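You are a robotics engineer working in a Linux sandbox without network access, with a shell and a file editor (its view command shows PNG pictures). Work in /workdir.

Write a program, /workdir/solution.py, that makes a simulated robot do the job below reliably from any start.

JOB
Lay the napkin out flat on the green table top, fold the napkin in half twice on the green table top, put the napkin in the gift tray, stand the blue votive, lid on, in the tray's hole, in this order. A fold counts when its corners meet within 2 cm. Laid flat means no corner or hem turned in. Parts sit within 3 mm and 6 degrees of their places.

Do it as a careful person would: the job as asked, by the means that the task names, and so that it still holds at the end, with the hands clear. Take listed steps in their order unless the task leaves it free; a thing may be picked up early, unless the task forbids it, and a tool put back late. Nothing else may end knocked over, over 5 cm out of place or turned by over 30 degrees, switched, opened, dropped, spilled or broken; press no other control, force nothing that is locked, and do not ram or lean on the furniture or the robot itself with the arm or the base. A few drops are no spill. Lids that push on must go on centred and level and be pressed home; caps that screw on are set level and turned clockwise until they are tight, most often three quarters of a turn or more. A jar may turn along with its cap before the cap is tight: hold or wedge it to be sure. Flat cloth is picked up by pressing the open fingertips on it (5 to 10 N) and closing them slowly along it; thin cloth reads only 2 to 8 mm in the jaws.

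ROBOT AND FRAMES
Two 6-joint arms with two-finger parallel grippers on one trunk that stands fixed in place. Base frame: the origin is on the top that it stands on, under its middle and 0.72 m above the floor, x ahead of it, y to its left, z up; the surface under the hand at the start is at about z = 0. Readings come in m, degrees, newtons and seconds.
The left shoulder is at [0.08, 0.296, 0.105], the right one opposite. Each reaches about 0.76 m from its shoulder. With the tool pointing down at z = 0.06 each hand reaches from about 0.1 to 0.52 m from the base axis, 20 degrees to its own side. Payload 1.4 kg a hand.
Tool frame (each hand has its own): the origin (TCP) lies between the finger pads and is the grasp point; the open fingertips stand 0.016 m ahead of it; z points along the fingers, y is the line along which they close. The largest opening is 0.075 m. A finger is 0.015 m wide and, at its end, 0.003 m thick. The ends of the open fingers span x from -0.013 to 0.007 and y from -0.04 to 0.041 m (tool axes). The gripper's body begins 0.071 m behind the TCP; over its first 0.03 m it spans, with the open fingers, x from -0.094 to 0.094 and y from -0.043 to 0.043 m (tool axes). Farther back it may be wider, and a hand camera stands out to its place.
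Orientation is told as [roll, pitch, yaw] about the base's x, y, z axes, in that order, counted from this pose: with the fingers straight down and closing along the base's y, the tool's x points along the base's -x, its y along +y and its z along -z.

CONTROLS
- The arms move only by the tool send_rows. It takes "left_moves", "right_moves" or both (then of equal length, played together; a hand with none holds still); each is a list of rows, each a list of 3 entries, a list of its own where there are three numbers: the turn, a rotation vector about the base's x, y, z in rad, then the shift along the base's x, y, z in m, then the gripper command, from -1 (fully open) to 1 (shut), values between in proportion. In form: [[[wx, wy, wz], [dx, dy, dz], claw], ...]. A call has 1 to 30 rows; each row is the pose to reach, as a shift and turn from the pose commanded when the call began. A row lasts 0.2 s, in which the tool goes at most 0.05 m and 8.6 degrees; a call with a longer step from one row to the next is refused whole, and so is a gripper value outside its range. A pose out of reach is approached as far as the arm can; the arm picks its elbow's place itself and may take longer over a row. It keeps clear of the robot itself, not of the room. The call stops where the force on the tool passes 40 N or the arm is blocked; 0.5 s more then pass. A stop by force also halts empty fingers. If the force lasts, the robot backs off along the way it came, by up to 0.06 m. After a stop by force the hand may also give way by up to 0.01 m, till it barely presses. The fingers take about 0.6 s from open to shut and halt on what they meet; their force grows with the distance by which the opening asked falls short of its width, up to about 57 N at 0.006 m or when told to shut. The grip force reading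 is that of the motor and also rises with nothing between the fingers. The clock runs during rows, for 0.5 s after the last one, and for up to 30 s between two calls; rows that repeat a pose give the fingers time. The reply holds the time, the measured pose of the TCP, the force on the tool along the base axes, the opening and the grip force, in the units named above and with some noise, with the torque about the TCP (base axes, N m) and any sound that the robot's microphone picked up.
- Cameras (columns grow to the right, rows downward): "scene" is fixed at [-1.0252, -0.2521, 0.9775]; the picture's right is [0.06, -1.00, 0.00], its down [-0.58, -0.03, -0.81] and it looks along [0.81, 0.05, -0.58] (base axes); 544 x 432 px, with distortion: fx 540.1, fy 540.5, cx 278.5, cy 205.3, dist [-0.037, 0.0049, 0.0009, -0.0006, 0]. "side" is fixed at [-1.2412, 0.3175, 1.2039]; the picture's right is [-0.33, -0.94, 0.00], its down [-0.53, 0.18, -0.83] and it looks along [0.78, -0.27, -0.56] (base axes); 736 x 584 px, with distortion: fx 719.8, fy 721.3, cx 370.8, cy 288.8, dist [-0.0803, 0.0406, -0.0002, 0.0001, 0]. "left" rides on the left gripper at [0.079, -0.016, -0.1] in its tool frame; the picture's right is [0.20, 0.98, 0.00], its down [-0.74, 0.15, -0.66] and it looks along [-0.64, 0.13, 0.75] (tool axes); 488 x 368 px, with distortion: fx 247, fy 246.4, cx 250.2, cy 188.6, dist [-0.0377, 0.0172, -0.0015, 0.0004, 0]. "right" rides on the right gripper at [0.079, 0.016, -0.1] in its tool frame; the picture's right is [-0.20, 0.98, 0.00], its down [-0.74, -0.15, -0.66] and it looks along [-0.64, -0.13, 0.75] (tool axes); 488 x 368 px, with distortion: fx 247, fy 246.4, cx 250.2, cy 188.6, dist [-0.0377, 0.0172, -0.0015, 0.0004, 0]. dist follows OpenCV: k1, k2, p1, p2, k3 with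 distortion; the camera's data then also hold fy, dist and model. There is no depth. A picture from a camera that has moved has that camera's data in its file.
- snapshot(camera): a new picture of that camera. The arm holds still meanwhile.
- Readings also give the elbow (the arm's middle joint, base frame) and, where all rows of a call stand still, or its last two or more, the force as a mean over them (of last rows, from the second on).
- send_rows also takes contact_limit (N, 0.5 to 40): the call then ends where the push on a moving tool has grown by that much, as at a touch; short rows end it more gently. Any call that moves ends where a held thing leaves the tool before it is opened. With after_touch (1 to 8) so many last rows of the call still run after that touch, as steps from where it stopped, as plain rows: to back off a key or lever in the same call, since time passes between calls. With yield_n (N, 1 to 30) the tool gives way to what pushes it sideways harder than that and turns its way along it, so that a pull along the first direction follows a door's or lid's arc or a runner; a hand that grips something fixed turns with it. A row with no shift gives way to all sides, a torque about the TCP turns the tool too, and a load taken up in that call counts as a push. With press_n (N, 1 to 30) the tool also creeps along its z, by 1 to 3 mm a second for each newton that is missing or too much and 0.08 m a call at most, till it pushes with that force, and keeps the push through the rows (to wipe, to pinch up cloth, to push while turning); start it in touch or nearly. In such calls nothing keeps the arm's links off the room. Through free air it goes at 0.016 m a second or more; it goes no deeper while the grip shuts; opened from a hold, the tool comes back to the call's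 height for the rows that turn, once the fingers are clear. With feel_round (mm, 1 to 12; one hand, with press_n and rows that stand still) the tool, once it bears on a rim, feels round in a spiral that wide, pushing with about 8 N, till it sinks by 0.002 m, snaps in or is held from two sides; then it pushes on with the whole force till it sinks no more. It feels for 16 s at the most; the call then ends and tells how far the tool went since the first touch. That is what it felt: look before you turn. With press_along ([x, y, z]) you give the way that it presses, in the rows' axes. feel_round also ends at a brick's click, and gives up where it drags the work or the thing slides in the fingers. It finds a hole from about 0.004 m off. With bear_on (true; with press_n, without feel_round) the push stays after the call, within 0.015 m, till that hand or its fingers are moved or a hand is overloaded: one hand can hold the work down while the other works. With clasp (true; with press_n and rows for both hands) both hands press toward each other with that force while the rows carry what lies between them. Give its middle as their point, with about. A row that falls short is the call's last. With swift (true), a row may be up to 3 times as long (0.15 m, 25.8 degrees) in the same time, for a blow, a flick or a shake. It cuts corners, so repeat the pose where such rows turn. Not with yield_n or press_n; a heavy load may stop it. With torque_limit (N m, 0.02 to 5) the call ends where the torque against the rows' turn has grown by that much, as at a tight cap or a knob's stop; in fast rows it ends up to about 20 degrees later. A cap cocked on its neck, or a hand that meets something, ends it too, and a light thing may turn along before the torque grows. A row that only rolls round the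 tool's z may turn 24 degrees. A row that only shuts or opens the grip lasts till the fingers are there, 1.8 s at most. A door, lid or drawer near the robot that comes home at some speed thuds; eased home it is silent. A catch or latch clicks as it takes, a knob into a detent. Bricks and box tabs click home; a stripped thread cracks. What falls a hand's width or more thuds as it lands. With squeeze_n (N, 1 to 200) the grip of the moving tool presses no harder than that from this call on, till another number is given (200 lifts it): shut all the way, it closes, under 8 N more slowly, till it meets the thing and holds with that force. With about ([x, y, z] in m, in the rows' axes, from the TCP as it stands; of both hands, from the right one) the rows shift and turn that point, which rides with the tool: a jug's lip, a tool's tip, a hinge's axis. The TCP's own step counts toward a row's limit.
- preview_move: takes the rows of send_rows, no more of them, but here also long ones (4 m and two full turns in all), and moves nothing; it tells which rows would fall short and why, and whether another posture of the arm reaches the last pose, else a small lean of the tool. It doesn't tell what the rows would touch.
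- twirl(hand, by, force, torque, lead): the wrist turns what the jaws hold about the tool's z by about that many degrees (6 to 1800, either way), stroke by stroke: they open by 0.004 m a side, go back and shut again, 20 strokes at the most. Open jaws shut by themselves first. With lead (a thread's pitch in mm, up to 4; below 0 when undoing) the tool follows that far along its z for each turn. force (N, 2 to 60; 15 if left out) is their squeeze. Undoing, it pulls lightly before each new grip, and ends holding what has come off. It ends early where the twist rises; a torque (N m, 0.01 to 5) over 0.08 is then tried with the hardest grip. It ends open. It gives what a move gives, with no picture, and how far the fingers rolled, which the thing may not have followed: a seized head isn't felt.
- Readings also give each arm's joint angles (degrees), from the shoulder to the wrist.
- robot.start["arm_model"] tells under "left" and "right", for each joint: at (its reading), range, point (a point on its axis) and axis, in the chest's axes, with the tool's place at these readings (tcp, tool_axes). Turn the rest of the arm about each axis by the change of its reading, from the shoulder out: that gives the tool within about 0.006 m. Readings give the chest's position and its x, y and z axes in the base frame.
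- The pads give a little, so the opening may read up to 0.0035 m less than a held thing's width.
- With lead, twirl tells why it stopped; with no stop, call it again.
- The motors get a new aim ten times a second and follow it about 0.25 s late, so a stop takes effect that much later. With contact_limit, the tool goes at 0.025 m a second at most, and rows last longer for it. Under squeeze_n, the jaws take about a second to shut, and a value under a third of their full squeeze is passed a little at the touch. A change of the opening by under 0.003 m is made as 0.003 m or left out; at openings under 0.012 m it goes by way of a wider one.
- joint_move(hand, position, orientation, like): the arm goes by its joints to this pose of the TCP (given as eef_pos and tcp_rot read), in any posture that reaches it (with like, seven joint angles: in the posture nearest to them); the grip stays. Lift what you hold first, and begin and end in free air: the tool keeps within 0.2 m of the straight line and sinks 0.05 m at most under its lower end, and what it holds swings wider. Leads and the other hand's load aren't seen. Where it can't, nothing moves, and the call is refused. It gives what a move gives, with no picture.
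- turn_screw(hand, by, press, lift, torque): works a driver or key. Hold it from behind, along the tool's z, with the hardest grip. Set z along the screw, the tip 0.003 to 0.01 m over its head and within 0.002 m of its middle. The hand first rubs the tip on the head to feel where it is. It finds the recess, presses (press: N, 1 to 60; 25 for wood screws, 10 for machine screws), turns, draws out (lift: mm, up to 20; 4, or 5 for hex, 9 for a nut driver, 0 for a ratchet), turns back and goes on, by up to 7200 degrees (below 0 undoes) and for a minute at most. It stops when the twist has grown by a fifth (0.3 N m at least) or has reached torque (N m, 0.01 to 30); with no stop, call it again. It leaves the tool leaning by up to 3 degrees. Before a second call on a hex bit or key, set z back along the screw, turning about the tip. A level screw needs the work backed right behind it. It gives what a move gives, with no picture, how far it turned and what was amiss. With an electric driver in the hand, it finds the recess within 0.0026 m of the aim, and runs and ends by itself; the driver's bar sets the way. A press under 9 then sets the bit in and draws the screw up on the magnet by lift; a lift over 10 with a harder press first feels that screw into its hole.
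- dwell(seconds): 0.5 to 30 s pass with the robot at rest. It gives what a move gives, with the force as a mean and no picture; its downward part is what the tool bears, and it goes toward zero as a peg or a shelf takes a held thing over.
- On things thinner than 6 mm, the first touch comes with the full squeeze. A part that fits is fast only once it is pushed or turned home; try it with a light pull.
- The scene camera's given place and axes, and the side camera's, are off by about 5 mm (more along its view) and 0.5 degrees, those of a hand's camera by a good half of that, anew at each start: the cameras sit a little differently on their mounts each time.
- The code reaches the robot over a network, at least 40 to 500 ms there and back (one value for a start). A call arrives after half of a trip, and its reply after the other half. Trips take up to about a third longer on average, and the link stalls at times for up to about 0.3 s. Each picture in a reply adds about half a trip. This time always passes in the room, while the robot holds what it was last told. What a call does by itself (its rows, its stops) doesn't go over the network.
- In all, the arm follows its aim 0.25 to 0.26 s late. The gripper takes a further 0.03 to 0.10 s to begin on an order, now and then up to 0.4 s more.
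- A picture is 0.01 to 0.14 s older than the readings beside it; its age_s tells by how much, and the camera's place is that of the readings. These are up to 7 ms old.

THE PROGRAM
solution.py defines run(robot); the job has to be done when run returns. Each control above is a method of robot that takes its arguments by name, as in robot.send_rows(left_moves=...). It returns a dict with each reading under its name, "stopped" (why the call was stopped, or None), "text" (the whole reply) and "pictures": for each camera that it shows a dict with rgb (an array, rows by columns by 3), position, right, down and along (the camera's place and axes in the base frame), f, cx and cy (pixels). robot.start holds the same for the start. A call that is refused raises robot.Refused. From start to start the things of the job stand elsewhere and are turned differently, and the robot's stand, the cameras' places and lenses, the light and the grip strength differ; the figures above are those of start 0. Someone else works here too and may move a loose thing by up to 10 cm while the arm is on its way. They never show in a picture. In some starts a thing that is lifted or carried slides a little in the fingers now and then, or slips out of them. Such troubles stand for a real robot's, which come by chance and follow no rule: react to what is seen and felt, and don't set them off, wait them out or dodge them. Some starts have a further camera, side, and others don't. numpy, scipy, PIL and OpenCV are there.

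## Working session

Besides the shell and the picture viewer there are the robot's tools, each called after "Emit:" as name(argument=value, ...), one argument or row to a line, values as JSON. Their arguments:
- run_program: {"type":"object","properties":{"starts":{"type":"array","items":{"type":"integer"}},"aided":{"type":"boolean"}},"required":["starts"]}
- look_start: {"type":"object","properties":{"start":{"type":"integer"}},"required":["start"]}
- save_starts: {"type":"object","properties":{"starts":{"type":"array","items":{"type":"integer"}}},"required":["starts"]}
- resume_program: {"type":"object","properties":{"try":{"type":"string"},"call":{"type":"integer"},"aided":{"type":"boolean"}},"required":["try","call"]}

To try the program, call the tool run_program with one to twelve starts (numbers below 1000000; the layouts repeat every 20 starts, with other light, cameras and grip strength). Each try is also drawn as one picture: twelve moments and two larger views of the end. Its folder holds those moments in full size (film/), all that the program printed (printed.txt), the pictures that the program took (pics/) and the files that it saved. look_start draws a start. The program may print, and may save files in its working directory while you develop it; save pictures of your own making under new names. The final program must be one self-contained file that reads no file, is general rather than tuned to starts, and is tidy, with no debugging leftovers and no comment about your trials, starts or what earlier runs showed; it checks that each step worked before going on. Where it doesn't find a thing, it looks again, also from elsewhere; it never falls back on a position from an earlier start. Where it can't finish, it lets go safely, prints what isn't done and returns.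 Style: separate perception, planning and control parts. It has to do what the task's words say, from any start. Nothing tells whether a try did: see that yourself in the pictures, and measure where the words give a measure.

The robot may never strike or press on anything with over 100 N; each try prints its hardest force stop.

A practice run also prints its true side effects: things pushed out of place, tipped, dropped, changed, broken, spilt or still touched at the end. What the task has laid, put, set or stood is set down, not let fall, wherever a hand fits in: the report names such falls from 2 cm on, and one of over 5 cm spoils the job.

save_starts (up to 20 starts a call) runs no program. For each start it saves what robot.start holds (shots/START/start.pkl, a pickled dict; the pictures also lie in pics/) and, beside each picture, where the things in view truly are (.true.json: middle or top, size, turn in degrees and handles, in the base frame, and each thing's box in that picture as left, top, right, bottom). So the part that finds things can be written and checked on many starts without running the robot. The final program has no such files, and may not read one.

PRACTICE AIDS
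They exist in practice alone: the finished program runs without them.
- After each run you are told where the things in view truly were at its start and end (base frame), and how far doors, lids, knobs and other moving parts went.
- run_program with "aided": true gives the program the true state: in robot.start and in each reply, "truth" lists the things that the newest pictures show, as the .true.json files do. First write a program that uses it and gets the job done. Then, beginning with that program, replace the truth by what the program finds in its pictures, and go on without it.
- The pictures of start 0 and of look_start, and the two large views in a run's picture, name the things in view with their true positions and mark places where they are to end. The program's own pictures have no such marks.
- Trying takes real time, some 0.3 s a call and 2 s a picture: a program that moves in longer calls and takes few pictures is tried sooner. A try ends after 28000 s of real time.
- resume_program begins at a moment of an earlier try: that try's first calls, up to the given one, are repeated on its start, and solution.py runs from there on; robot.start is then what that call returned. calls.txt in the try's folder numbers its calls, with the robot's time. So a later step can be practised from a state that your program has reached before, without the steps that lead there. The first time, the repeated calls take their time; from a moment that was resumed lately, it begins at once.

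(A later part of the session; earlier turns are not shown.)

```bash
cd /workdir; python3 -c "
import pickle,json
import numpy as np
from PIL import Image
ims=[]
for s in range(20):
    d=pickle.load(open(f'shots/{s}/start.pkl','rb'))
    print(s,d['left_eef_pos'],d['right_eef_pos'],{c:(p['rgb'].shape,p['position'],p['f']) for c,p in d['pictures'].items() if c in('scene','side')})
    t=json.load(open(f'shots/{s}/pics/000_scene.true.json'))
    print('   ',t)
"
```

```text
0 [0.2995, 0.2422, 0.1328] [0.2381, -0.4617, 0.1302] {'scene': ((432, 544, 3), array([-1.0252, -0.2521,  0.9775]), 540.1), 'side': ((584, 736, 3), array([-1.2412,  0.3175,  1.2039]), 719.8)}
    {'time_s': 0.0, 'things': [{'name': 'napkin', 'centre': [0.152, -0.068, 0.019], 'corners': [[0.091, -0.169, 0.031], [0.175, -0.161, 0.016], [0.192, 0.036, 0.006], [0.147, 0.044, 0.019]], 'top_z': 0.072, 'own_corners': [[0.138, 0.032, 0.001], [0.22, -0.03, 0.001], [0.109, -0.098, 0.022], [0.199, -0.034, 0.025]], 'lies_open': 0.21, 'box': [209, 221, 281, 260]}, {'name': 'gift tray', 'top': [0.21, -0.707, 0.005], 'size': [0.202, 0.196], 'yaw': 90.0}, {'name': 'votive candle', 'centre': [0.038, -0.537, 0.027], 'size': [0.054, 0.054, 0.054], 'yaw': 33.0, 'tilt': 0, 'foot_top_z': [0.0, 0.054], 'box': [407, 254, 431, 280]}, {'name': 'votive lid', 'centre': [0.008, -0.628, 0.015], 'size': [0.054, 0.054, 0.03], 'yaw': 96.0, 'tilt': 0, 'foot_top_z': [0.0, 0.03], 'box': [444, 275, 466, 291]}, {'name': 'gift tray', 'centre': [0.21, -0.67, 0.014], 'size': [0.29, 0.21, 0.028], 'yaw': -90.0, 'tilt': 0, 'foot_top_z': [0.0, 0.028], 'box': [401, 206, 520, 263]}, {'name': 'door lever', 'centre': [0.472, 0.561, 0.301], 'handles': [[0.394, 0.592, 0.302]], 'moves': 'turns', 'axis': [-1.0, 0.0, 0.0], 'pivot': [0.452, 0.522, 0.3], 'now':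 -0.0, 'shut_open': [0.0, 40.0], 'box': [14, 93, 62, 108]}]}
1 [0.2995, 0.2423, 0.1364] [0.2357, -0.4615, 0.1307] {'scene': ((432, 544, 3), array([-1.094 , -0.4386,  1.5092]), 577.8), 'side': ((584, 736, 3), array([-0.5775, -0.0811,  0.959 ]), 546.5)}
    {'time_s': 0.0, 'things': [{'name': 'napkin', 'centre': [0.144, -0.031, 0.021], 'corners': [[0.047, -0.11, 0.001], [0.111, -0.165, 0.03], [0.194, 0.042, 0.001], [0.111, 0.08, 0.016]], 'top_z': 0.059, 'own_corners': [[0.123, 0.062, 0.001], [0.207, 0.008, 0.002], [0.047, -0.11, 0.001], [0.143, 0.007, 0.045]], 'lies_open': 0.2, 'box': [194, 200, 260, 246]}, {'name': 'gift tray', 'top': [0.21, -0.707, 0.005], 'size': [0.202, 0.196], 'yaw': 90.0}, {'name': 'votive candle', 'centre': [0.014, -0.458, 0.027], 'size': [0.054, 0.054, 0.054], 'yaw': -133.0, 'tilt': 0, 'foot_top_z': [0.0, 0.054], 'box': [335, 253, 353, 274]}, {'name': 'votive lid', 'centre': [0.032, -0.668, 0.015], 'size': [0.054, 0.054, 0.03], 'yaw': 144.0, 'tilt': 0, 'foot_top_z': [0.0, 0.03], 'box': [402, 266, 418, 281]}, {'name': 'gift tray', 'centre': [0.21, -0.67, 0.014], 'size': [0.29, 0.21, 0.028], 'yaw': -90.0, 'tilt': 0, 'foot_top_z': [0.0, 0.028], 'box': [367, 199, 457, 263]}, {'name': 'door lever', 'centre': [0.472, 0.561, 0.301], 'handles': [[0.394, 0.592, 0.302]], 'moves': 'turns', 'axis': [-1.0, 0.0, 0.0], 'pivot': [0.452, 0.522, 0.3], 'now': -0.0, 'shut_open': [0.0, 40.0], 'box': [49, 77, 90, 90]}]}
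2 [0.2987, 0.2425, 0.1404] [0.2381, -0.4611, 0.1304] {'scene': ((432, 544, 3), array([-0.7541, -0.0838,  0.7388]), 418.1), 'side': ((584, 736, 3), array([-1.2128, -0.5291,  1.3655]), 719.8)}
    {'time_s': 0.0, 'things': [{'name': 'napkin', 'centre': [0.128, -0.011, 0.017], 'corners': [[0.069, 0.093, 0.009], [0.081, -0.113, 0.012], [0.168, -0.123, 0.021], [0.133, 0.095, 0.004]], 'top_z': 0.049, 'own_corners': [[0.082, 0.069, 0.001], [0.177, 0.042, 0.006], [0.096, -0.086, 0.018], [0.124, 0.049, 0.047]], 'lies_open': 0.21, 'box': [182, 243, 273, 283]}, {'name': 'green table top', 'top': [0.198, -0.32, 0.0], 'size': [1.36, 0.487], 'yaw': 90.0}, {'name': 'gift tray', 'top': [0.21, -0.707, 0.005], 'size': [0.202, 0.196], 'yaw': 90.0}, {'name': 'votive candle', 'centre': [0.02, -0.573, 0.027], 'size': [0.054, 0.054, 0.054], 'yaw': -45.0, 'tilt': 0, 'foot_top_z': [0.0, 0.054], 'box': [430, 264, 455, 290]}, {'name': 'votive lid', 'centre': [0.023, -0.671, 0.015], 'size': [0.054, 0.054, 0.03], 'yaw': -4.0, 'tilt': 0, 'foot_top_z': [0.0, 0.03], 'box': [464, 273, 486, 289]}, {'name': 'gift tray', 'centre': [0.21, -0.67, 0.014], 'size': [0.29, 0.21, 0.028], 'yaw': -90.0, 'tilt': 0, 'foot_top_z': [0.0, 0.028], 'box': [389, 214, 511, 266]}, {'name': 'door lever', 'centre': [0.472, 0.561, 0.301], 'handles': [[0.394, 0.592, 0.302]], 'moves': 'turns', 'axis': [-1.0, 0.0, 0.0], 'pivot': [0.452, 0.522, 0.3], 'now': -0.0, 'shut_open': [0.0, 40.0], 'box': [-6, 124, 48, 140]}]}
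3 [0.3, 0.242, 0.1295] [0.2381, -0.462, 0.1304] {'scene': ((432, 544, 3), array([-0.5019, -0.4173,  1.0018]), 397.6), 'side': ((584, 736, 3), array([-0.0834, -1.6761,  1.2742]), 719.8)}
    {'time_s': 0.0, 'things': [{'name': 'napkin', 'centre': [0.196, -0.052, 0.017], 'corners': [[0.109, -0.143, 0.008], [0.167, -0.176, 0.007], [0.272, -0.001, 0.014], [0.194, 0.058, 0.001]], 'top_z': 0.069, 'own_corners': [[0.194, 0.058, 0.001], [0.266, -0.012, 0.001], [0.155, -0.088, 0.021], [0.281, -0.066, 0.001]], 'lies_open': 0.24, 'box': [204, 166, 269, 218]}, {'name': 'green table top', 'top': [0.198, -0.32, 0.0], 'size': [1.36, 0.487], 'yaw': 90.0}, {'name': 'gift tray', 'top': [0.21, -0.707, 0.005], 'size': [0.202, 0.196], 'yaw': 90.0}, {'name': 'votive candle', 'centre': [0.023, -0.599, 0.027], 'size': [0.054, 0.054, 0.054], 'yaw': -101.0, 'tilt': 0, 'foot_top_z': [0.0, 0.054], 'box': [390, 267, 413, 292]}, {'name': 'votive lid', 'centre': [0.05, -0.79, 0.015], 'size': [0.054, 0.054, 0.03], 'yaw': -76.0, 'tilt': 0, 'foot_top_z': [0.0, 0.03], 'box': [460, 284, 481, 304]}, {'name': 'gift tray', 'centre': [0.21, -0.67, 0.014], 'size': [0.29, 0.21, 0.028], 'yaw': -90.0, 'tilt': 0, 'foot_top_z': [0.0, 0.028], 'box': [377, 192, 484, 280]}, {'name': 'door lever', 'centre': [0.472, 0.561, 0.301], 'handles': [[0.394, 0.592, 0.302]], 'moves': 'turns', 'axis': [-1.0, 0.0, 0.0], 'pivot': [0.452, 0.522, 0.3], 'now': -0.0, 'shut_open': [0.0, 40.0], 'box': [51, 32, 95, 47]}]}
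4 [0.2983, 0.2427, 0.1456] [0.2382, -0.4613, 0.1302] {'scene': ((432, 544, 3), array([-0.779 , -0.3449,  0.7308]), 386.0), 'side': ((584, 736, 3), array([-0.6844, -0.0114,  1.3121]), 692.5)}
    {'time_s': 0.0, 'things': [{'name': 'napkin', 'centre': [0.128, -0.039, 0.018], 'corners': [[0.067, 0.048, 0.037], [0.117, -0.156, 0.013], [0.178, -0.146, 0.018], [0.123, 0.072, 0.006]], 'top_z': 0.054, 'own_corners': [[0.075, 0.053, 0.001], [0.171, 0.023, 0.004], [0.099, -0.104, 0.029], [0.119, 0.004, 0.044]], 'lies_open': 0.22, 'box': [186, 219, 264, 250]}, {'name': 'green table top', 'top': [0.199, -0.32, 0.0], 'size': [1.36, 0.487], 'yaw': 90.0}, {'name': 'gift tray', 'top': [0.21, -0.707, 0.005], 'size': [0.202, 0.196], 'yaw': 90.0}, {'name': 'votive candle', 'centre': [0.012, -0.444, 0.027], 'size': [0.054, 0.054, 0.054], 'yaw': 179.0, 'tilt': 0, 'foot_top_z': [0.0, 0.054], 'box': [349, 257, 370, 282]}, {'name': 'votive lid', 'centre': [0.015, -0.761, 0.015], 'size': [0.054, 0.054, 0.03], 'yaw': 158.0, 'tilt': 0, 'foot_top_z': [0.0, 0.03], 'box': [468, 278, 491, 295]}, {'name': 'gift tray', 'centre': [0.21, -0.67, 0.014], 'size': [0.29, 0.21, 0.028], 'yaw': -90.0, 'tilt': 0, 'foot_top_z': [0.0, 0.028], 'box': [379, 211, 492, 268]}, {'name': 'door lever', 'centre': [0.472, 0.561, 0.301], 'handles': [[0.394, 0.592, 0.302]], 'moves': 'turns', 'axis': [-1.0, 0.0, 0.0], 'pivot': [0.452, 0.522, 0.3], 'now': -0.0, 'shut_open': [0.0, 40.0], 'box': [49, 106, 65, 112]}]}
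5 [0.3005, 0.2422, 0.1297] [0.2382, -0.4622, 0.1302] {'scene': ((432, 544, 3), array([-1.044 , -0.154 ,  0.9667]), 556.5), 'side': ((584, 736, 3), array([-1.7394, -0.844 ,  1.4183]), 719.8)}
    {'time_s': 0.0, 'things': [{'name': 'napkin', 'centre': [0.185, -0.069, 0.019], 'corners': [[0.126, 0.021, 0.025], [0.177, -0.194, 0.018], [0.229, -0.19, 0.031], [0.183, 0.045, 0.005]], 'top_z': 0.054, 'own_corners': [[0.143, 0.013, 0.001], [0.228, -0.009, 0.01], [0.179, -0.124, 0.02], [0.195, -0.022, 0.042]], 'lies_open': 0.21, 'box': [211, 221, 289, 256]}, {'name': 'gift tray', 'top': [0.21, -0.707, 0.005], 'size': [0.202, 0.196], 'yaw': 90.0}, {'name': 'votive candle', 'centre': [0.012, -0.487, 0.027], 'size': [0.054, 0.054, 0.054], 'yaw': -153.0, 'tilt': 0, 'foot_top_z': [0.0, 0.054], 'box': [391, 264, 414, 290]}, {'name': 'votive lid', 'centre': [0.031, -0.639, 0.015], 'size': [0.054, 0.054, 0.03], 'yaw': 115.0, 'tilt': 0, 'foot_top_z': [0.0, 0.03], 'box': [447, 271, 468, 287]}, {'name': 'gift tray', 'centre': [0.21, -0.67, 0.014], 'size': [0.29, 0.21, 0.028], 'yaw': -90.0, 'tilt': 0, 'foot_top_z': [0.0, 0.028], 'box': [394, 210, 515, 263]}, {'name': 'door lever', 'centre': [0.472, 0.561, 0.301], 'handles': [[0.394, 0.592, 0.302]], 'moves': 'turns', 'axis': [-1.0, 0.0, 0.0], 'pivot': [0.452, 0.522, 0.3], 'now': -0.0, 'shut_open': [0.0, 40.0], 'box': [-8, 108, 44, 124]}]}
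6 [0.2998, 0.2419, 0.1291] [0.2382, -0.4621, 0.1302] {'scene': ((432, 544, 3), array([-0.456 , -0.4372,  1.043 ]), 408.9), 'side': ((584, 736, 3), array([-1.1174, -0.1443,  1.486 ]), 719.8)}
    {'time_s': 0.0, 'things': [{'name': 'napkin', 'centre': [0.142, -0.024, 0.018], 'corners': [[0.101, 0.082, 0.03], [0.102, -0.131, 0.007], [0.19, -0.131, 0.026], [0.158, 0.092, 0.005]], 'top_z': 0.056, 'own_corners': [[0.116, 0.065, 0.001], [0.2, 0.022, 0.005], [0.154, -0.085, 0.029], [0.155, 0.017, 0.035]], 'lies_open': 0.23, 'box': [182, 175, 263, 216]}, {'name': 'gift tray', 'top': [0.21, -0.707, 0.005], 'size': [0.202, 0.196], 'yaw': 90.0}, {'name': 'votive candle', 'centre': [0.027, -0.549, 0.027], 'size': [0.054, 0.054, 0.054], 'yaw': 21.0, 'tilt': 0, 'foot_top_z': [0.0, 0.054], 'box': [373, 270, 397, 294]}, {'name': 'votive lid', 'centre': [0.014, -0.653, 0.015], 'size': [0.054, 0.054, 0.03], 'yaw': 82.0, 'tilt': 0, 'foot_top_z': [0.0, 0.03], 'box': [409, 293, 430, 315]}, {'name': 'gift tray', 'centre': [0.21, -0.67, 0.014], 'size': [0.29, 0.21, 0.028], 'yaw': -90.0, 'tilt': 0, 'foot_top_z': [0.0, 0.028], 'box': [379, 197, 496, 294]}, {'name': 'door lever', 'centre': [0.472, 0.561, 0.301], 'handles': [[0.394, 0.592, 0.302]], 'moves': 'turns', 'axis': [-1.0, 0.0, 0.0], 'pivot': [0.452, 0.522, 0.3], 'now': -0.0, 'shut_open': [0.0, 40.0], 'box': [53, 12, 98, 28]}]}
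7 [0.2992, 0.2424, 0.1433] [0.2381, -0.4622, 0.1304] {'scene': ((432, 544, 3), array([-1.162 , -0.1412,  1.4242]), 577.8), 'side': ((584, 736, 3), array([-0.5739, -0.1923,  0.9536]), 479.8)}
    {'time_s': 0.0, 'things': [{'name': 'napkin', 'centre': [0.231, -0.043, 0.017], 'corners': [[0.178, -0.164, 0.025], [0.226, -0.17, 0.036], [0.287, 0.042, 0.007], [0.232, 0.075, 0.022]], 'top_z': 0.055, 'own_corners': [[0.237, 0.052, 0.001], [0.303, -0.024, 0.004], [0.212, -0.098, 0.024], [0.261, -0.015, 0.035]], 'lies_open': 0.23, 'box': [188, 213, 263, 243]}, {'name': 'green table top', 'top': [0.199, -0.32, 0.0], 'size': [1.36, 0.487], 'yaw': 90.0}, {'name': 'gift tray', 'top': [0.21, -0.707, 0.005], 'size': [0.202, 0.196], 'yaw': 90.0}, {'name': 'votive candle', 'centre': [0.05, -0.543, 0.027], 'size': [0.054, 0.054, 0.054], 'yaw': -108.0, 'tilt': 0, 'foot_top_z': [0.0, 0.054], 'box': [369, 247, 388, 268]}, {'name': 'votive lid', 'centre': [0.012, -0.777, 0.015], 'size': [0.054, 0.054, 0.03], 'yaw': -164.0, 'tilt': 0, 'foot_top_z': [0.0, 0.03], 'box': [443, 261, 461, 275]}, {'name': 'gift tray', 'centre': [0.21, -0.67, 0.014], 'size': [0.29, 0.21, 0.028], 'yaw': -90.0, 'tilt': 0, 'foot_top_z': [0.0, 0.028], 'box': [359, 200, 456, 252]}, {'name': 'door lever', 'centre': [0.472, 0.561, 0.301], 'handles': [[0.394, 0.592, 0.302]], 'moves': 'turns', 'axis': [-1.0, 0.0, 0.0], 'pivot': [0.452, 0.522, 0.3], 'now': -0.0, 'shut_open': [0.0, 40.0], 'box': [8, 125, 53, 141]}]}
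8 [0.2994, 0.242, 0.1343] [0.2381, -0.4617, 0.1303] {'scene': ((432, 544, 3), array([ 0.4424, -0.8021,  1.0285]), 350.1), 'side': ((584, 736, 3), array([-0.9487, -0.4061,  1.0935]), 676.5)}
    {'time_s': 0.0, 'things': [{'name': 'napkin', 'centre': [0.181, -0.02, 0.016], 'corners': [[0.066, -0.116, 0.001], [0.169, -0.15, 0.035], [0.273, -0.006, 0.001], [0.163, 0.103, 0.007]], 'top_z': 0.053, 'own_corners': [[0.17, 0.084, 0.001], [0.24, 0.013, 0.001], [0.066, -0.116, 0.001], [0.273, -0.006, 0.001]], 'lies_open': 0.29, 'box': [304, 139, 368, 185]}, {'name': 'green table top', 'top': [0.198, -0.32, 0.0], 'size': [1.36, 0.487], 'yaw': 90.0}, {'name': 'gift tray', 'top': [0.21, -0.707, 0.005], 'size': [0.202, 0.196], 'yaw': 90.0}, {'name': 'votive candle', 'centre': [0.003, -0.554, 0.027], 'size': [0.054, 0.054, 0.054], 'yaw': 156.0, 'tilt': 0, 'foot_top_z': [0.0, 0.054], 'box': [198, 230, 218, 251]}, {'name': 'votive lid', 'centre': [0.019, -0.657, 0.015], 'size': [0.054, 0.054, 0.03], 'yaw': -164.0, 'tilt': 0, 'foot_top_z': [0.0, 0.03], 'box': [182, 264, 200, 282]}, {'name': 'gift tray', 'centre': [0.21, -0.67, 0.014], 'size': [0.29, 0.21, 0.028], 'yaw': -90.0, 'tilt': 0, 'foot_top_z': [0.0, 0.028], 'box': [173, 254, 296, 384]}, {'name': 'door lever', 'centre': [0.472, 0.561, 0.301], 'handles': [[0.394, 0.592, 0.302]], 'moves': 'turns', 'axis': [-1.0, 0.0, 0.0], 'pivot': [0.452, 0.522, 0.3], 'now': -0.0, 'shut_open': [0.0, 40.0], 'box': [488, 24, 504, 47]}]}
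9 [0.3, 0.2418, 0.1303] [0.2386, -0.462, 0.1302] {'scene': ((432, 544, 3), array([-0.4913, -0.3731,  1.0359]), 408.9), 'side': ((584, 736, 3), array([-1.1442, -0.5012,  1.4486]), 719.8)}
    {'time_s': 0.0, 'things': [{'name': 'napkin', 'centre': [0.151, 0.006, 0.016], 'corners': [[0.104, 0.117, 0.017], [0.141, -0.137, 0.022], [0.197, -0.117, 0.027], [0.177, 0.108, 0.009]], 'top_z': 0.055, 'own_corners': [[0.123, 0.09, 0.001], [0.212, 0.055, 0.011], [0.161, -0.067, 0.027], [0.189, 0.037, 0.009]], 'lies_open': 0.23, 'box': [176, 174, 263, 210]}, {'name': 'green table top', 'top': [0.198, -0.32, 0.0], 'size': [1.36, 0.487], 'yaw': 90.0}, {'name': 'gift tray', 'top': [0.21, -0.707, 0.005], 'size': [0.202, 0.196], 'yaw': 90.0}, {'name': 'votive candle', 'centre': [0.017, -0.524, 0.027], 'size': [0.054, 0.054, 0.054], 'yaw': -158.0, 'tilt': 0, 'foot_top_z': [0.0, 0.054], 'box': [374, 263, 397, 288]}, {'name': 'votive lid', 'centre': [0.022, -0.663, 0.015], 'size': [0.054, 0.054, 0.03], 'yaw': 148.0, 'tilt': 0, 'foot_top_z': [0.0, 0.03], 'box': [424, 280, 445, 300]}, {'name': 'gift tray', 'centre': [0.21, -0.67, 0.014], 'size': [0.29, 0.21, 0.028], 'yaw': -90.0, 'tilt': 0, 'foot_top_z': [0.0, 0.028], 'box': [386, 189, 496, 278]}, {'name': 'door lever', 'centre': [0.472, 0.561, 0.301], 'handles': [[0.394, 0.592, 0.302]], 'moves': 'turns', 'axis': [-1.0, 0.0, 0.0], 'pivot': [0.452, 0.522, 0.3], 'now': -0.0, 'shut_open': [0.0, 40.0], 'box': [41, 25, 88, 41]}]}
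10 [0.3015, 0.2414, 0.1286] [0.2382, -0.4618, 0.1304] {'scene': ((432, 544, 3), array([-0.6641, -0.5267,  1.3281]), 537.8), 'side': ((584, 736, 3), array([-1.1643,  0.3586,  1.3112]), 719.8)}
    {'time_s': 0.0, 'things': [{'name': 'napkin', 'centre': [0.195, 0.004, 0.019], 'corners': [[0.131, 0.11, 0.016], [0.2, -0.125, 0.011], [0.24, -0.123, 0.014], [0.189, 0.117, 0.004]], 'top_z': 0.054, 'own_corners': [[0.145, 0.088, 0.001], [0.235, 0.068, 0.005], [0.209, -0.069, 0.042], [0.214, 0.065, 0.035]], 'lies_open': 0.23, 'box': [171, 163, 258, 196]}, {'name': 'green table top', 'top': [0.199, -0.32, 0.0], 'size': [1.36, 0.487], 'yaw': 90.0}, {'name': 'gift tray', 'top': [0.21, -0.707, 0.005], 'size': [0.202, 0.196], 'yaw': 90.0}, {'name': 'votive candle', 'centre': [0.0, -0.494, 0.027], 'size': [0.054, 0.054, 0.054], 'yaw': -99.0, 'tilt': 0, 'foot_top_z': [0.0, 0.054], 'box': [342, 272, 364, 296]}, {'name': 'votive lid', 'centre': [0.037, -0.628, 0.015], 'size': [0.054, 0.054, 0.03], 'yaw': 66.0, 'tilt': 0, 'foot_top_z': [0.0, 0.03], 'box': [393, 283, 413, 302]}, {'name': 'gift tray', 'centre': [0.21, -0.67, 0.014], 'size': [0.29, 0.21, 0.028], 'yaw': -90.0, 'tilt': 0, 'foot_top_z': [0.0, 0.028], 'box': [373, 199, 490, 294]}, {'name': 'door lever', 'centre': [0.472, 0.561, 0.301], 'handles': [[0.394, 0.592, 0.302]], 'moves': 'turns', 'axis': [-1.0, 0.0, 0.0], 'pivot': [0.452, 0.522, 0.3], 'now': -0.0, 'shut_open': [0.0, 40.0], 'box': [42, 12, 88, 29]}]}
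11 [0.3, 0.242, 0.1277] [0.2387, -0.4634, 0.1303] {'scene': ((432, 544, 3), array([-0.8635, -0.3255,  1.1556]), 530.8), 'side': ((584, 736, 3), array([-0.0969, -0.972 ,  0.9123]), 534.4)}
    {'time_s': 0.0, 'things': [{'name': 'napkin', 'centre': [0.217, -0.062, 0.018], 'corners': [[0.178, 0.051, 0.006], [0.202, -0.183, 0.016], [0.271, -0.169, 0.033], [0.226, 0.045, 0.002]], 'top_z': 0.058, 'own_corners': [[0.178, 0.025, 0.001], [0.277, -0.023, 0.006], [0.212, -0.122, 0.036], [0.228, -0.022, 0.038]], 'lies_open': 0.23, 'box': [196, 188, 281, 221]}, {'name': 'green table top', 'top': [0.198, -0.32, 0.0], 'size': [1.36, 0.487], 'yaw': 90.0}, {'name': 'gift tray', 'top': [0.21, -0.707, 0.005], 'size': [0.202, 0.196], 'yaw': 90.0}, {'name': 'votive candle', 'centre': [0.076, -0.477, 0.027], 'size': [0.054, 0.054, 0.054], 'yaw': -94.0, 'tilt': 0, 'foot_top_z': [0.0, 0.054], 'box': [366, 240, 387, 265]}, {'name': 'votive lid', 'centre': [0.022, -0.683, 0.015], 'size': [0.054, 0.054, 0.03], 'yaw': -132.0, 'tilt': 0, 'foot_top_z': [0.0, 0.03], 'box': [442, 273, 463, 290]}, {'name': 'gift tray', 'centre': [0.21, -0.67, 0.014], 'size': [0.29, 0.21, 0.028], 'yaw': -90.0, 'tilt': 0, 'foot_top_z': [0.0, 0.028], 'box': [391, 195, 500, 264]}, {'name': 'door lever', 'centre': [0.472, 0.561, 0.301], 'handles': [[0.394, 0.592, 0.302]], 'moves': 'turns', 'axis': [-1.0, 0.0, 0.0], 'pivot': [0.452, 0.522, 0.3], 'now': -0.0, 'shut_open': [0.0, 40.0], 'box': [11, 66, 59, 82]}]}
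12 [0.2987, 0.2426, 0.143] [0.2381, -0.4616, 0.1301] {'scene': ((432, 544, 3), array([-0.4717, -0.3934,  1.0366]), 405.9), 'side': ((584, 736, 3), array([-0.9654, -0.0714,  1.6044]), 719.8)}
    {'time_s': 0.0, 'things': [{'name': 'napkin', 'centre': [0.188, -0.05, 0.02], 'corners': [[0.11, -0.163, 0.016], [0.146, -0.175, 0.021], [0.245, 0.047, 0.005], [0.204, 0.081, 0.008]], 'top_z': 0.056, 'own_corners': [[0.196, 0.054, 0.001], [0.259, -0.029, 0.002], [0.159, -0.112, 0.031], [0.248, -0.025, 0.032]], 'lies_open': 0.22, 'box': [200, 166, 272, 218]}, {'name': 'green table top', 'top': [0.199, -0.32, 0.0], 'size': [1.36, 0.487], 'yaw': 90.0}, {'name': 'gift tray', 'top': [0.21, -0.707, 0.005], 'size': [0.202, 0.196], 'yaw': 90.0}, {'name': 'votive candle', 'centre': [0.036, -0.545, 0.027], 'size': [0.054, 0.054, 0.054], 'yaw': 51.0, 'tilt': 0, 'foot_top_z': [0.0, 0.054], 'box': [380, 259, 403, 283]}, {'name': 'votive lid', 'centre': [0.033, -0.699, 0.015], 'size': [0.054, 0.054, 0.03], 'yaw': 88.0, 'tilt': 0, 'foot_top_z': [0.0, 0.03], 'box': [436, 282, 457, 302]}, {'name': 'gift tray', 'centre': [0.21, -0.67, 0.014], 'size': [0.29, 0.21, 0.028], 'yaw': -90.0, 'tilt': 0, 'foot_top_z': [0.0, 0.028], 'box': [385, 190, 496, 281]}, {'name': 'door lever', 'centre': [0.472, 0.561, 0.301], 'handles': [[0.394, 0.592, 0.302]], 'moves': 'turns', 'axis': [-1.0, 0.0, 0.0], 'pivot': [0.452, 0.522, 0.3], 'now': -0.0, 'shut_open': [0.0, 40.0], 'box': [43, 21, 90, 38]}]}
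13 [0.2991, 0.242, 0.1342] [0.2386, -0.4628, 0.1303] {'scene': ((432, 544, 3), array([-0.7631, -0.3629,  0.7233]), 390.4), 'side': ((584, 736, 3), array([-0.6726, -0.0285,  1.3093]), 695.2)}
    {'time_s': 0.0, 'things': [{'name': 'napkin', 'centre': [0.163, -0.025, 0.019], 'corners': [[0.095, -0.125, 0.008], [0.163, -0.144, 0.05], [0.179, 0.085, 0.007], [0.143, 0.087, 0.025]], 'top_z': 0.065, 'own_corners': [[0.136, 0.062, 0.001], [0.214, 0.025, 0.003], [0.084, -0.108, 0.002], [0.152, 0.015, 0.047]], 'lies_open': 0.2, 'box': [194, 207, 262, 245]}, {'name': 'green table top', 'top': [0.199, -0.32, 0.0], 'size': [1.36, 0.487], 'yaw': 90.0}, {'name': 'gift tray', 'top': [0.21, -0.707, 0.005], 'size': [0.202, 0.196], 'yaw': 90.0}, {'name': 'votive candle', 'centre': [0.04, -0.598, 0.027], 'size': [0.054, 0.054, 0.054], 'yaw': 57.0, 'tilt': 0, 'foot_top_z': [0.0, 0.054], 'box': [408, 256, 433, 281]}, {'name': 'votive lid', 'centre': [0.01, -0.736, 0.015], 'size': [0.054, 0.054, 0.03], 'yaw': -107.0, 'tilt': 0, 'foot_top_z': [0.0, 0.03], 'box': [464, 282, 486, 298]}, {'name': 'gift tray', 'centre': [0.21, -0.67, 0.014], 'size': [0.29, 0.21, 0.028], 'yaw': -90.0, 'tilt': 0, 'foot_top_z': [0.0, 0.028], 'box': [385, 210, 498, 270]}, {'name': 'door lever', 'centre': [0.472, 0.561, 0.301], 'handles': [[0.394, 0.592, 0.302]], 'moves': 'turns', 'axis': [-1.0, 0.0, 0.0], 'pivot': [0.452, 0.522, 0.3], 'now': -0.0, 'shut_open': [0.0, 40.0], 'box': [54, 95, 69, 100]}]}
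14 [0.2994, 0.2421, 0.1378] [0.2386, -0.4621, 0.1301] {'scene': ((432, 544, 3), array([-0.4555, -0.4356,  1.0442]), 409.0), 'side': ((584, 736, 3), array([-1.1127, -0.1425,  1.4912]), 719.8)}
    {'time_s': 0.0, 'things': [{'name': 'napkin', 'centre': [0.154, -0.04, 0.018], 'corners': [[0.088, 0.055, 0.025], [0.147, -0.163, 0.013], [0.215, -0.152, 0.009], [0.153, 0.065, 0.005]], 'top_z': 0.054, 'own_corners': [[0.105, 0.036, 0.001], [0.201, 0.016, 0.006], [0.183, -0.106, 0.037], [0.167, 0.019, 0.046]], 'lies_open': 0.22, 'box': [188, 171, 272, 207]}, {'name': 'green table top', 'top': [0.198, -0.32, 0.0], 'size': [1.36, 0.487], 'yaw': 90.0}, {'name': 'gift tray', 'top': [0.21, -0.707, 0.005], 'size': [0.202, 0.196], 'yaw': 90.0}, {'name': 'votive candle', 'centre': [0.025, -0.567, 0.027], 'size': [0.054, 0.054, 0.054], 'yaw': -104.0, 'tilt': 0, 'foot_top_z': [0.0, 0.054], 'box': [375, 270, 399, 294]}, {'name': 'votive lid', 'centre': [0.026, -0.754, 0.015], 'size': [0.054, 0.054, 0.03], 'yaw': -2.0, 'tilt': 0, 'foot_top_z': [0.0, 0.03], 'box': [444, 299, 465, 320]}, {'name': 'gift tray', 'centre': [0.21, -0.67, 0.014], 'size': [0.29, 0.21, 0.028], 'yaw': -90.0, 'tilt': 0, 'foot_top_z': [0.0, 0.028], 'box': [376, 194, 491, 291]}, {'name': 'door lever', 'centre': [0.472, 0.561, 0.301], 'handles': [[0.394, 0.592, 0.302]], 'moves': 'turns', 'axis': [-1.0, 0.0, 0.0], 'pivot': [0.452, 0.522, 0.3], 'now': -0.0, 'shut_open': [0.0, 40.0], 'box': [52, 10, 97, 26]}]}
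15 [0.2997, 0.242, 0.1294] [0.2378, -0.4612, 0.1304] {'scene': ((432, 544, 3), array([-0.5547, -0.1485,  0.9786]), 397.6), 'side': ((584, 736, 3), array([-0.0888, -1.7056,  1.2319]), 719.8)}
    {'time_s': 0.0, 'things': [{'name': 'napkin', 'centre': [0.171, 0.011, 0.019], 'corners': [[0.08, -0.057, 0.005], [0.148, -0.101, 0.015], [0.252, 0.085, 0.003], [0.208, 0.125, 0.019]], 'top_z': 0.06, 'own_corners': [[0.202, 0.099, 0.001], [0.246, 0.009, 0.006], [0.138, -0.023, 0.036], [0.218, 0.035, 0.046]], 'lies_open': 0.22, 'box': [188, 224, 251, 271]}, {'name': 'green table top', 'top': [0.199, -0.32, 0.0], 'size': [1.36, 0.487], 'yaw': 90.0}, {'name': 'gift tray', 'top': [0.21, -0.707, 0.005], 'size': [0.202, 0.196], 'yaw': 90.0}, {'name': 'votive candle', 'centre': [0.031, -0.661, 0.027], 'size': [0.054, 0.054, 0.054], 'yaw': -30.0, 'tilt': 0, 'foot_top_z': [0.0, 0.054], 'box': [436, 260, 460, 283]}, {'name': 'votive lid', 'centre': [0.039, -0.745, 0.015], 'size': [0.054, 0.054, 0.03], 'yaw': 91.0, 'tilt': 0, 'foot_top_z': [0.0, 0.03], 'box': [462, 264, 482, 281]}, {'name': 'gift tray', 'centre': [0.21, -0.67, 0.014], 'size': [0.29, 0.21, 0.028], 'yaw': -90.0, 'tilt': 0, 'foot_top_z': [0.0, 0.028], 'box': [377, 198, 488, 258]}, {'name': 'door lever', 'centre': [0.472, 0.561, 0.301], 'handles': [[0.394, 0.592, 0.302]], 'moves': 'turns', 'axis': [-1.0, 0.0, 0.0], 'pivot': [0.452, 0.522, 0.3], 'now': -0.0, 'shut_open': [0.0, 40.0], 'box': [-8, 116, 40, 134]}]}
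16 [0.2992, 0.2423, 0.1314] [0.2383, -0.4618, 0.1305] {'scene': ((432, 544, 3), array([-0.0145, -1.0968,  0.805 ]), 390.5), 'side': ((584, 736, 3), array([-0.7193, -0.115 ,  0.8055]), 486.7)}
    {'time_s': 0.0, 'things': [{'name': 'napkin', 'centre': [0.173, 0.003, 0.018], 'corners': [[0.125, 0.122, 0.009], [0.17, -0.14, 0.027], [0.215, -0.122, 0.035], [0.181, 0.111, 0.013]], 'top_z': 0.058, 'own_corners': [[0.132, 0.09, 0.001], [0.229, 0.054, 0.004], [0.178, -0.069, 0.041], [0.212, 0.037, 0.027]], 'lies_open': 0.23, 'box': [241, 114, 270, 159]}, {'name': 'green table top', 'top': [0.198, -0.32, 0.0], 'size': [1.36, 0.487], 'yaw': 90.0}, {'name': 'gift tray', 'top': [0.21, -0.707, 0.005], 'size': [0.202, 0.196], 'yaw': 90.0}, {'name': 'votive candle', 'centre': [0.019, -0.48, 0.027], 'size': [0.054, 0.054, 0.054], 'yaw': 77.0, 'tilt': 0, 'foot_top_z': [0.0, 0.054], 'box': [213, 234, 236, 260]}, {'name': 'votive lid', 'centre': [0.034, -0.772, 0.015], 'size': [0.054, 0.054, 0.03], 'yaw': -31.0, 'tilt': 0, 'foot_top_z': [0.0, 0.03], 'box': [245, 348, 272, 375]}, {'name': 'gift tray', 'centre': [0.21, -0.67, 0.014], 'size': [0.29, 0.21, 0.028], 'yaw': -90.0, 'tilt': 0, 'foot_top_z': [0.0, 0.028], 'box': [263, 239, 394, 374]}, {'name': 'door lever', 'centre': [0.472, 0.561, 0.301], 'handles': [[0.394, 0.592, 0.302]], 'moves': 'turns', 'axis': [-1.0, 0.0, 0.0], 'pivot': [0.452, 0.522, 0.3], 'now': -0.0, 'shut_open': [0.0, 40.0]}]}
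17 [0.3003, 0.242, 0.1296] [0.2381, -0.4618, 0.1304] {'scene': ((432, 544, 3), array([-0.8485, -0.3073,  1.1793]), 534.3), 'side': ((584, 736, 3), array([ 0.1811, -1.0884,  0.8231]), 461.7)}
    {'time_s': 0.0, 'things': [{'name': 'napkin', 'centre': [0.207, -0.013, 0.016], 'corners': [[0.118, -0.111, 0.008], [0.218, -0.117, 0.008], [0.246, 0.093, 0.007], [0.198, 0.092, 0.001]], 'top_z': 0.054, 'own_corners': [[0.198, 0.092, 0.001], [0.278, 0.022, 0.002], [0.113, -0.07, 0.001], [0.294, -0.002, 0.016]], 'lies_open': 0.25, 'box': [181, 192, 255, 242]}, {'name': 'green table top', 'top': [0.198, -0.32, 0.0], 'size': [1.36, 0.487], 'yaw': 90.0}, {'name': 'gift tray', 'top': [0.21, -0.707, 0.005], 'size': [0.202, 0.196], 'yaw': 90.0}, {'name': 'votive candle', 'centre': [0.054, -0.468, 0.027], 'size': [0.054, 0.054, 0.054], 'yaw': -45.0, 'tilt': 0, 'foot_top_z': [0.0, 0.054], 'box': [360, 252, 382, 278]}, {'name': 'votive lid', 'centre': [0.031, -0.591, 0.015], 'size': [0.054, 0.054, 0.03], 'yaw': 166.0, 'tilt': 0, 'foot_top_z': [0.0, 0.03], 'box': [406, 273, 426, 290]}, {'name': 'gift tray', 'centre': [0.21, -0.67, 0.014], 'size': [0.29, 0.21, 0.028], 'yaw': -90.0, 'tilt': 0, 'foot_top_z': [0.0, 0.028], 'box': [388, 199, 497, 270]}, {'name': 'door lever', 'centre': [0.472, 0.561, 0.301], 'handles': [[0.394, 0.592, 0.302]], 'moves': 'turns', 'axis': [-1.0, 0.0, 0.0], 'pivot': [0.452, 0.522, 0.3], 'now': -0.0, 'shut_open': [0.0, 40.0], 'box': [3, 68, 53, 84]}]}
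18 [0.2998, 0.2421, 0.1298] [0.2391, -0.4629, 0.1304] {'scene': ((432, 544, 3), array([-1.1004, -0.253 ,  0.8586]), 528.2), 'side': ((584, 736, 3), array([-0.6795, -0.589 ,  1.2798]), 673.2)}
    {'time_s': 0.0, 'things': [{'name': 'napkin', 'centre': [0.203, -0.004, 0.02], 'corners': [[0.167, -0.122, 0.016], [0.226, -0.119, 0.03], [0.235, 0.099, 0.006], [0.179, 0.104, 0.031]], 'top_z': 0.061, 'own_corners': [[0.184, 0.088, 0.001], [0.266, 0.024, 0.011], [0.19, -0.061, 0.037], [0.212, 0.029, 0.038]], 'lies_open': 0.21, 'box': [176, 217, 259, 244]}, {'name': 'green table top', 'top': [0.198, -0.32, 0.0], 'size': [1.36, 0.487], 'yaw': 90.0}, {'name': 'gift tray', 'top': [0.21, -0.707, 0.005], 'size': [0.202, 0.196], 'yaw': 90.0}, {'name': 'votive candle', 'centre': [0.035, -0.573, 0.027], 'size': [0.054, 0.054, 0.054], 'yaw': 56.0, 'tilt': 0, 'foot_top_z': [0.0, 0.054], 'box': [410, 255, 433, 280]}, {'name': 'votive lid', 'centre': [0.024, -0.724, 0.015], 'size': [0.054, 0.054, 0.03], 'yaw': -78.0, 'tilt': 0, 'foot_top_z': [0.0, 0.03], 'box': [468, 271, 490, 287]}, {'name': 'gift tray', 'centre': [0.21, -0.67, 0.014], 'size': [0.29, 0.21, 0.028], 'yaw': -90.0, 'tilt': 0, 'foot_top_z': [0.0, 0.028], 'box': [387, 214, 505, 264]}, {'name': 'door lever', 'centre': [0.472, 0.561, 0.301], 'handles': [[0.394, 0.592, 0.302]], 'moves': 'turns', 'axis': [-1.0, 0.0, 0.0], 'pivot': [0.452, 0.522, 0.3], 'now': -0.0, 'shut_open': [0.0, 40.0], 'box': [10, 105, 58, 118]}]}
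19 [0.2929, 0.3762, 0.1289] [0.2397, -0.4635, 0.1305] {'scene': ((432, 544, 3), array([-0.5347,  0.3015,  0.9496]), 419.3), 'side': ((584, 736, 3), array([ 0.4324, -0.4876,  0.9495]), 531.7)}
    {'time_s': 0.0, 'things': [{'name': 'napkin', 'centre': [0.205, 0.611, 0.018], 'corners': [[0.147, 0.719, 0.017], [0.193, 0.493, 0.02], [0.253, 0.493, 0.037], [0.206, 0.728, 0.004]], 'top_z': 0.053, 'own_corners': [[0.164, 0.697, 0.001], [0.255, 0.672, 0.003], [0.207, 0.553, 0.032], [0.226, 0.655, 0.032]], 'lies_open': 0.22, 'box': [94, 216, 187, 265]}, {'name': 'green table top', 'top': [0.198, 0.28, 0.0], 'size': [1.36, 0.487], 'yaw': 90.0}, {'name': 'gift tray', 'top': [0.21, -0.107, 0.005], 'size': [0.202, 0.196], 'yaw': 90.0}, {'name': 'votive candle', 'centre': [0.083, 0.154, 0.027], 'size': [0.054, 0.054, 0.054], 'yaw': 47.0, 'tilt': 0, 'foot_top_z': [0.0, 0.054], 'box': [297, 247, 319, 272]}, {'name': 'votive lid', 'centre': [0.014, -0.109, 0.015], 'size': [0.054, 0.054, 0.03], 'yaw': -43.0, 'tilt': 0, 'foot_top_z': [0.0, 0.03], 'box': [400, 268, 421, 287]}, {'name': 'gift tray', 'centre': [0.21, -0.07, 0.014], 'size': [0.29, 0.21, 0.028], 'yaw': -90.0, 'tilt': 0, 'foot_top_z': [0.0, 0.028], 'box': [321, 187, 438, 257]}]}
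```

```bash
cd /workdir; mkdir -p view; python3 -c "
import pickle,json
import numpy as np
from PIL import Image, ImageDraw
for part in range(2):
    W=Image.new('RGB',(544*4,432*3))
    for i,s in enumerate(range(part*10,part*10+10)):
        d=pickle.load(open(f'shots/{s}/start.pkl','rb'))
        im=Image.fromarray(d['pictures']['scene']['rgb']); ImageDraw.Draw(im).text((5,5),str(s),fill=(255,255,0))
        W.paste(im,(544*(i%4),432*(i//4)))
    W.save(f'view/scenes{part}.png')
"
```

```text
(no output)
```

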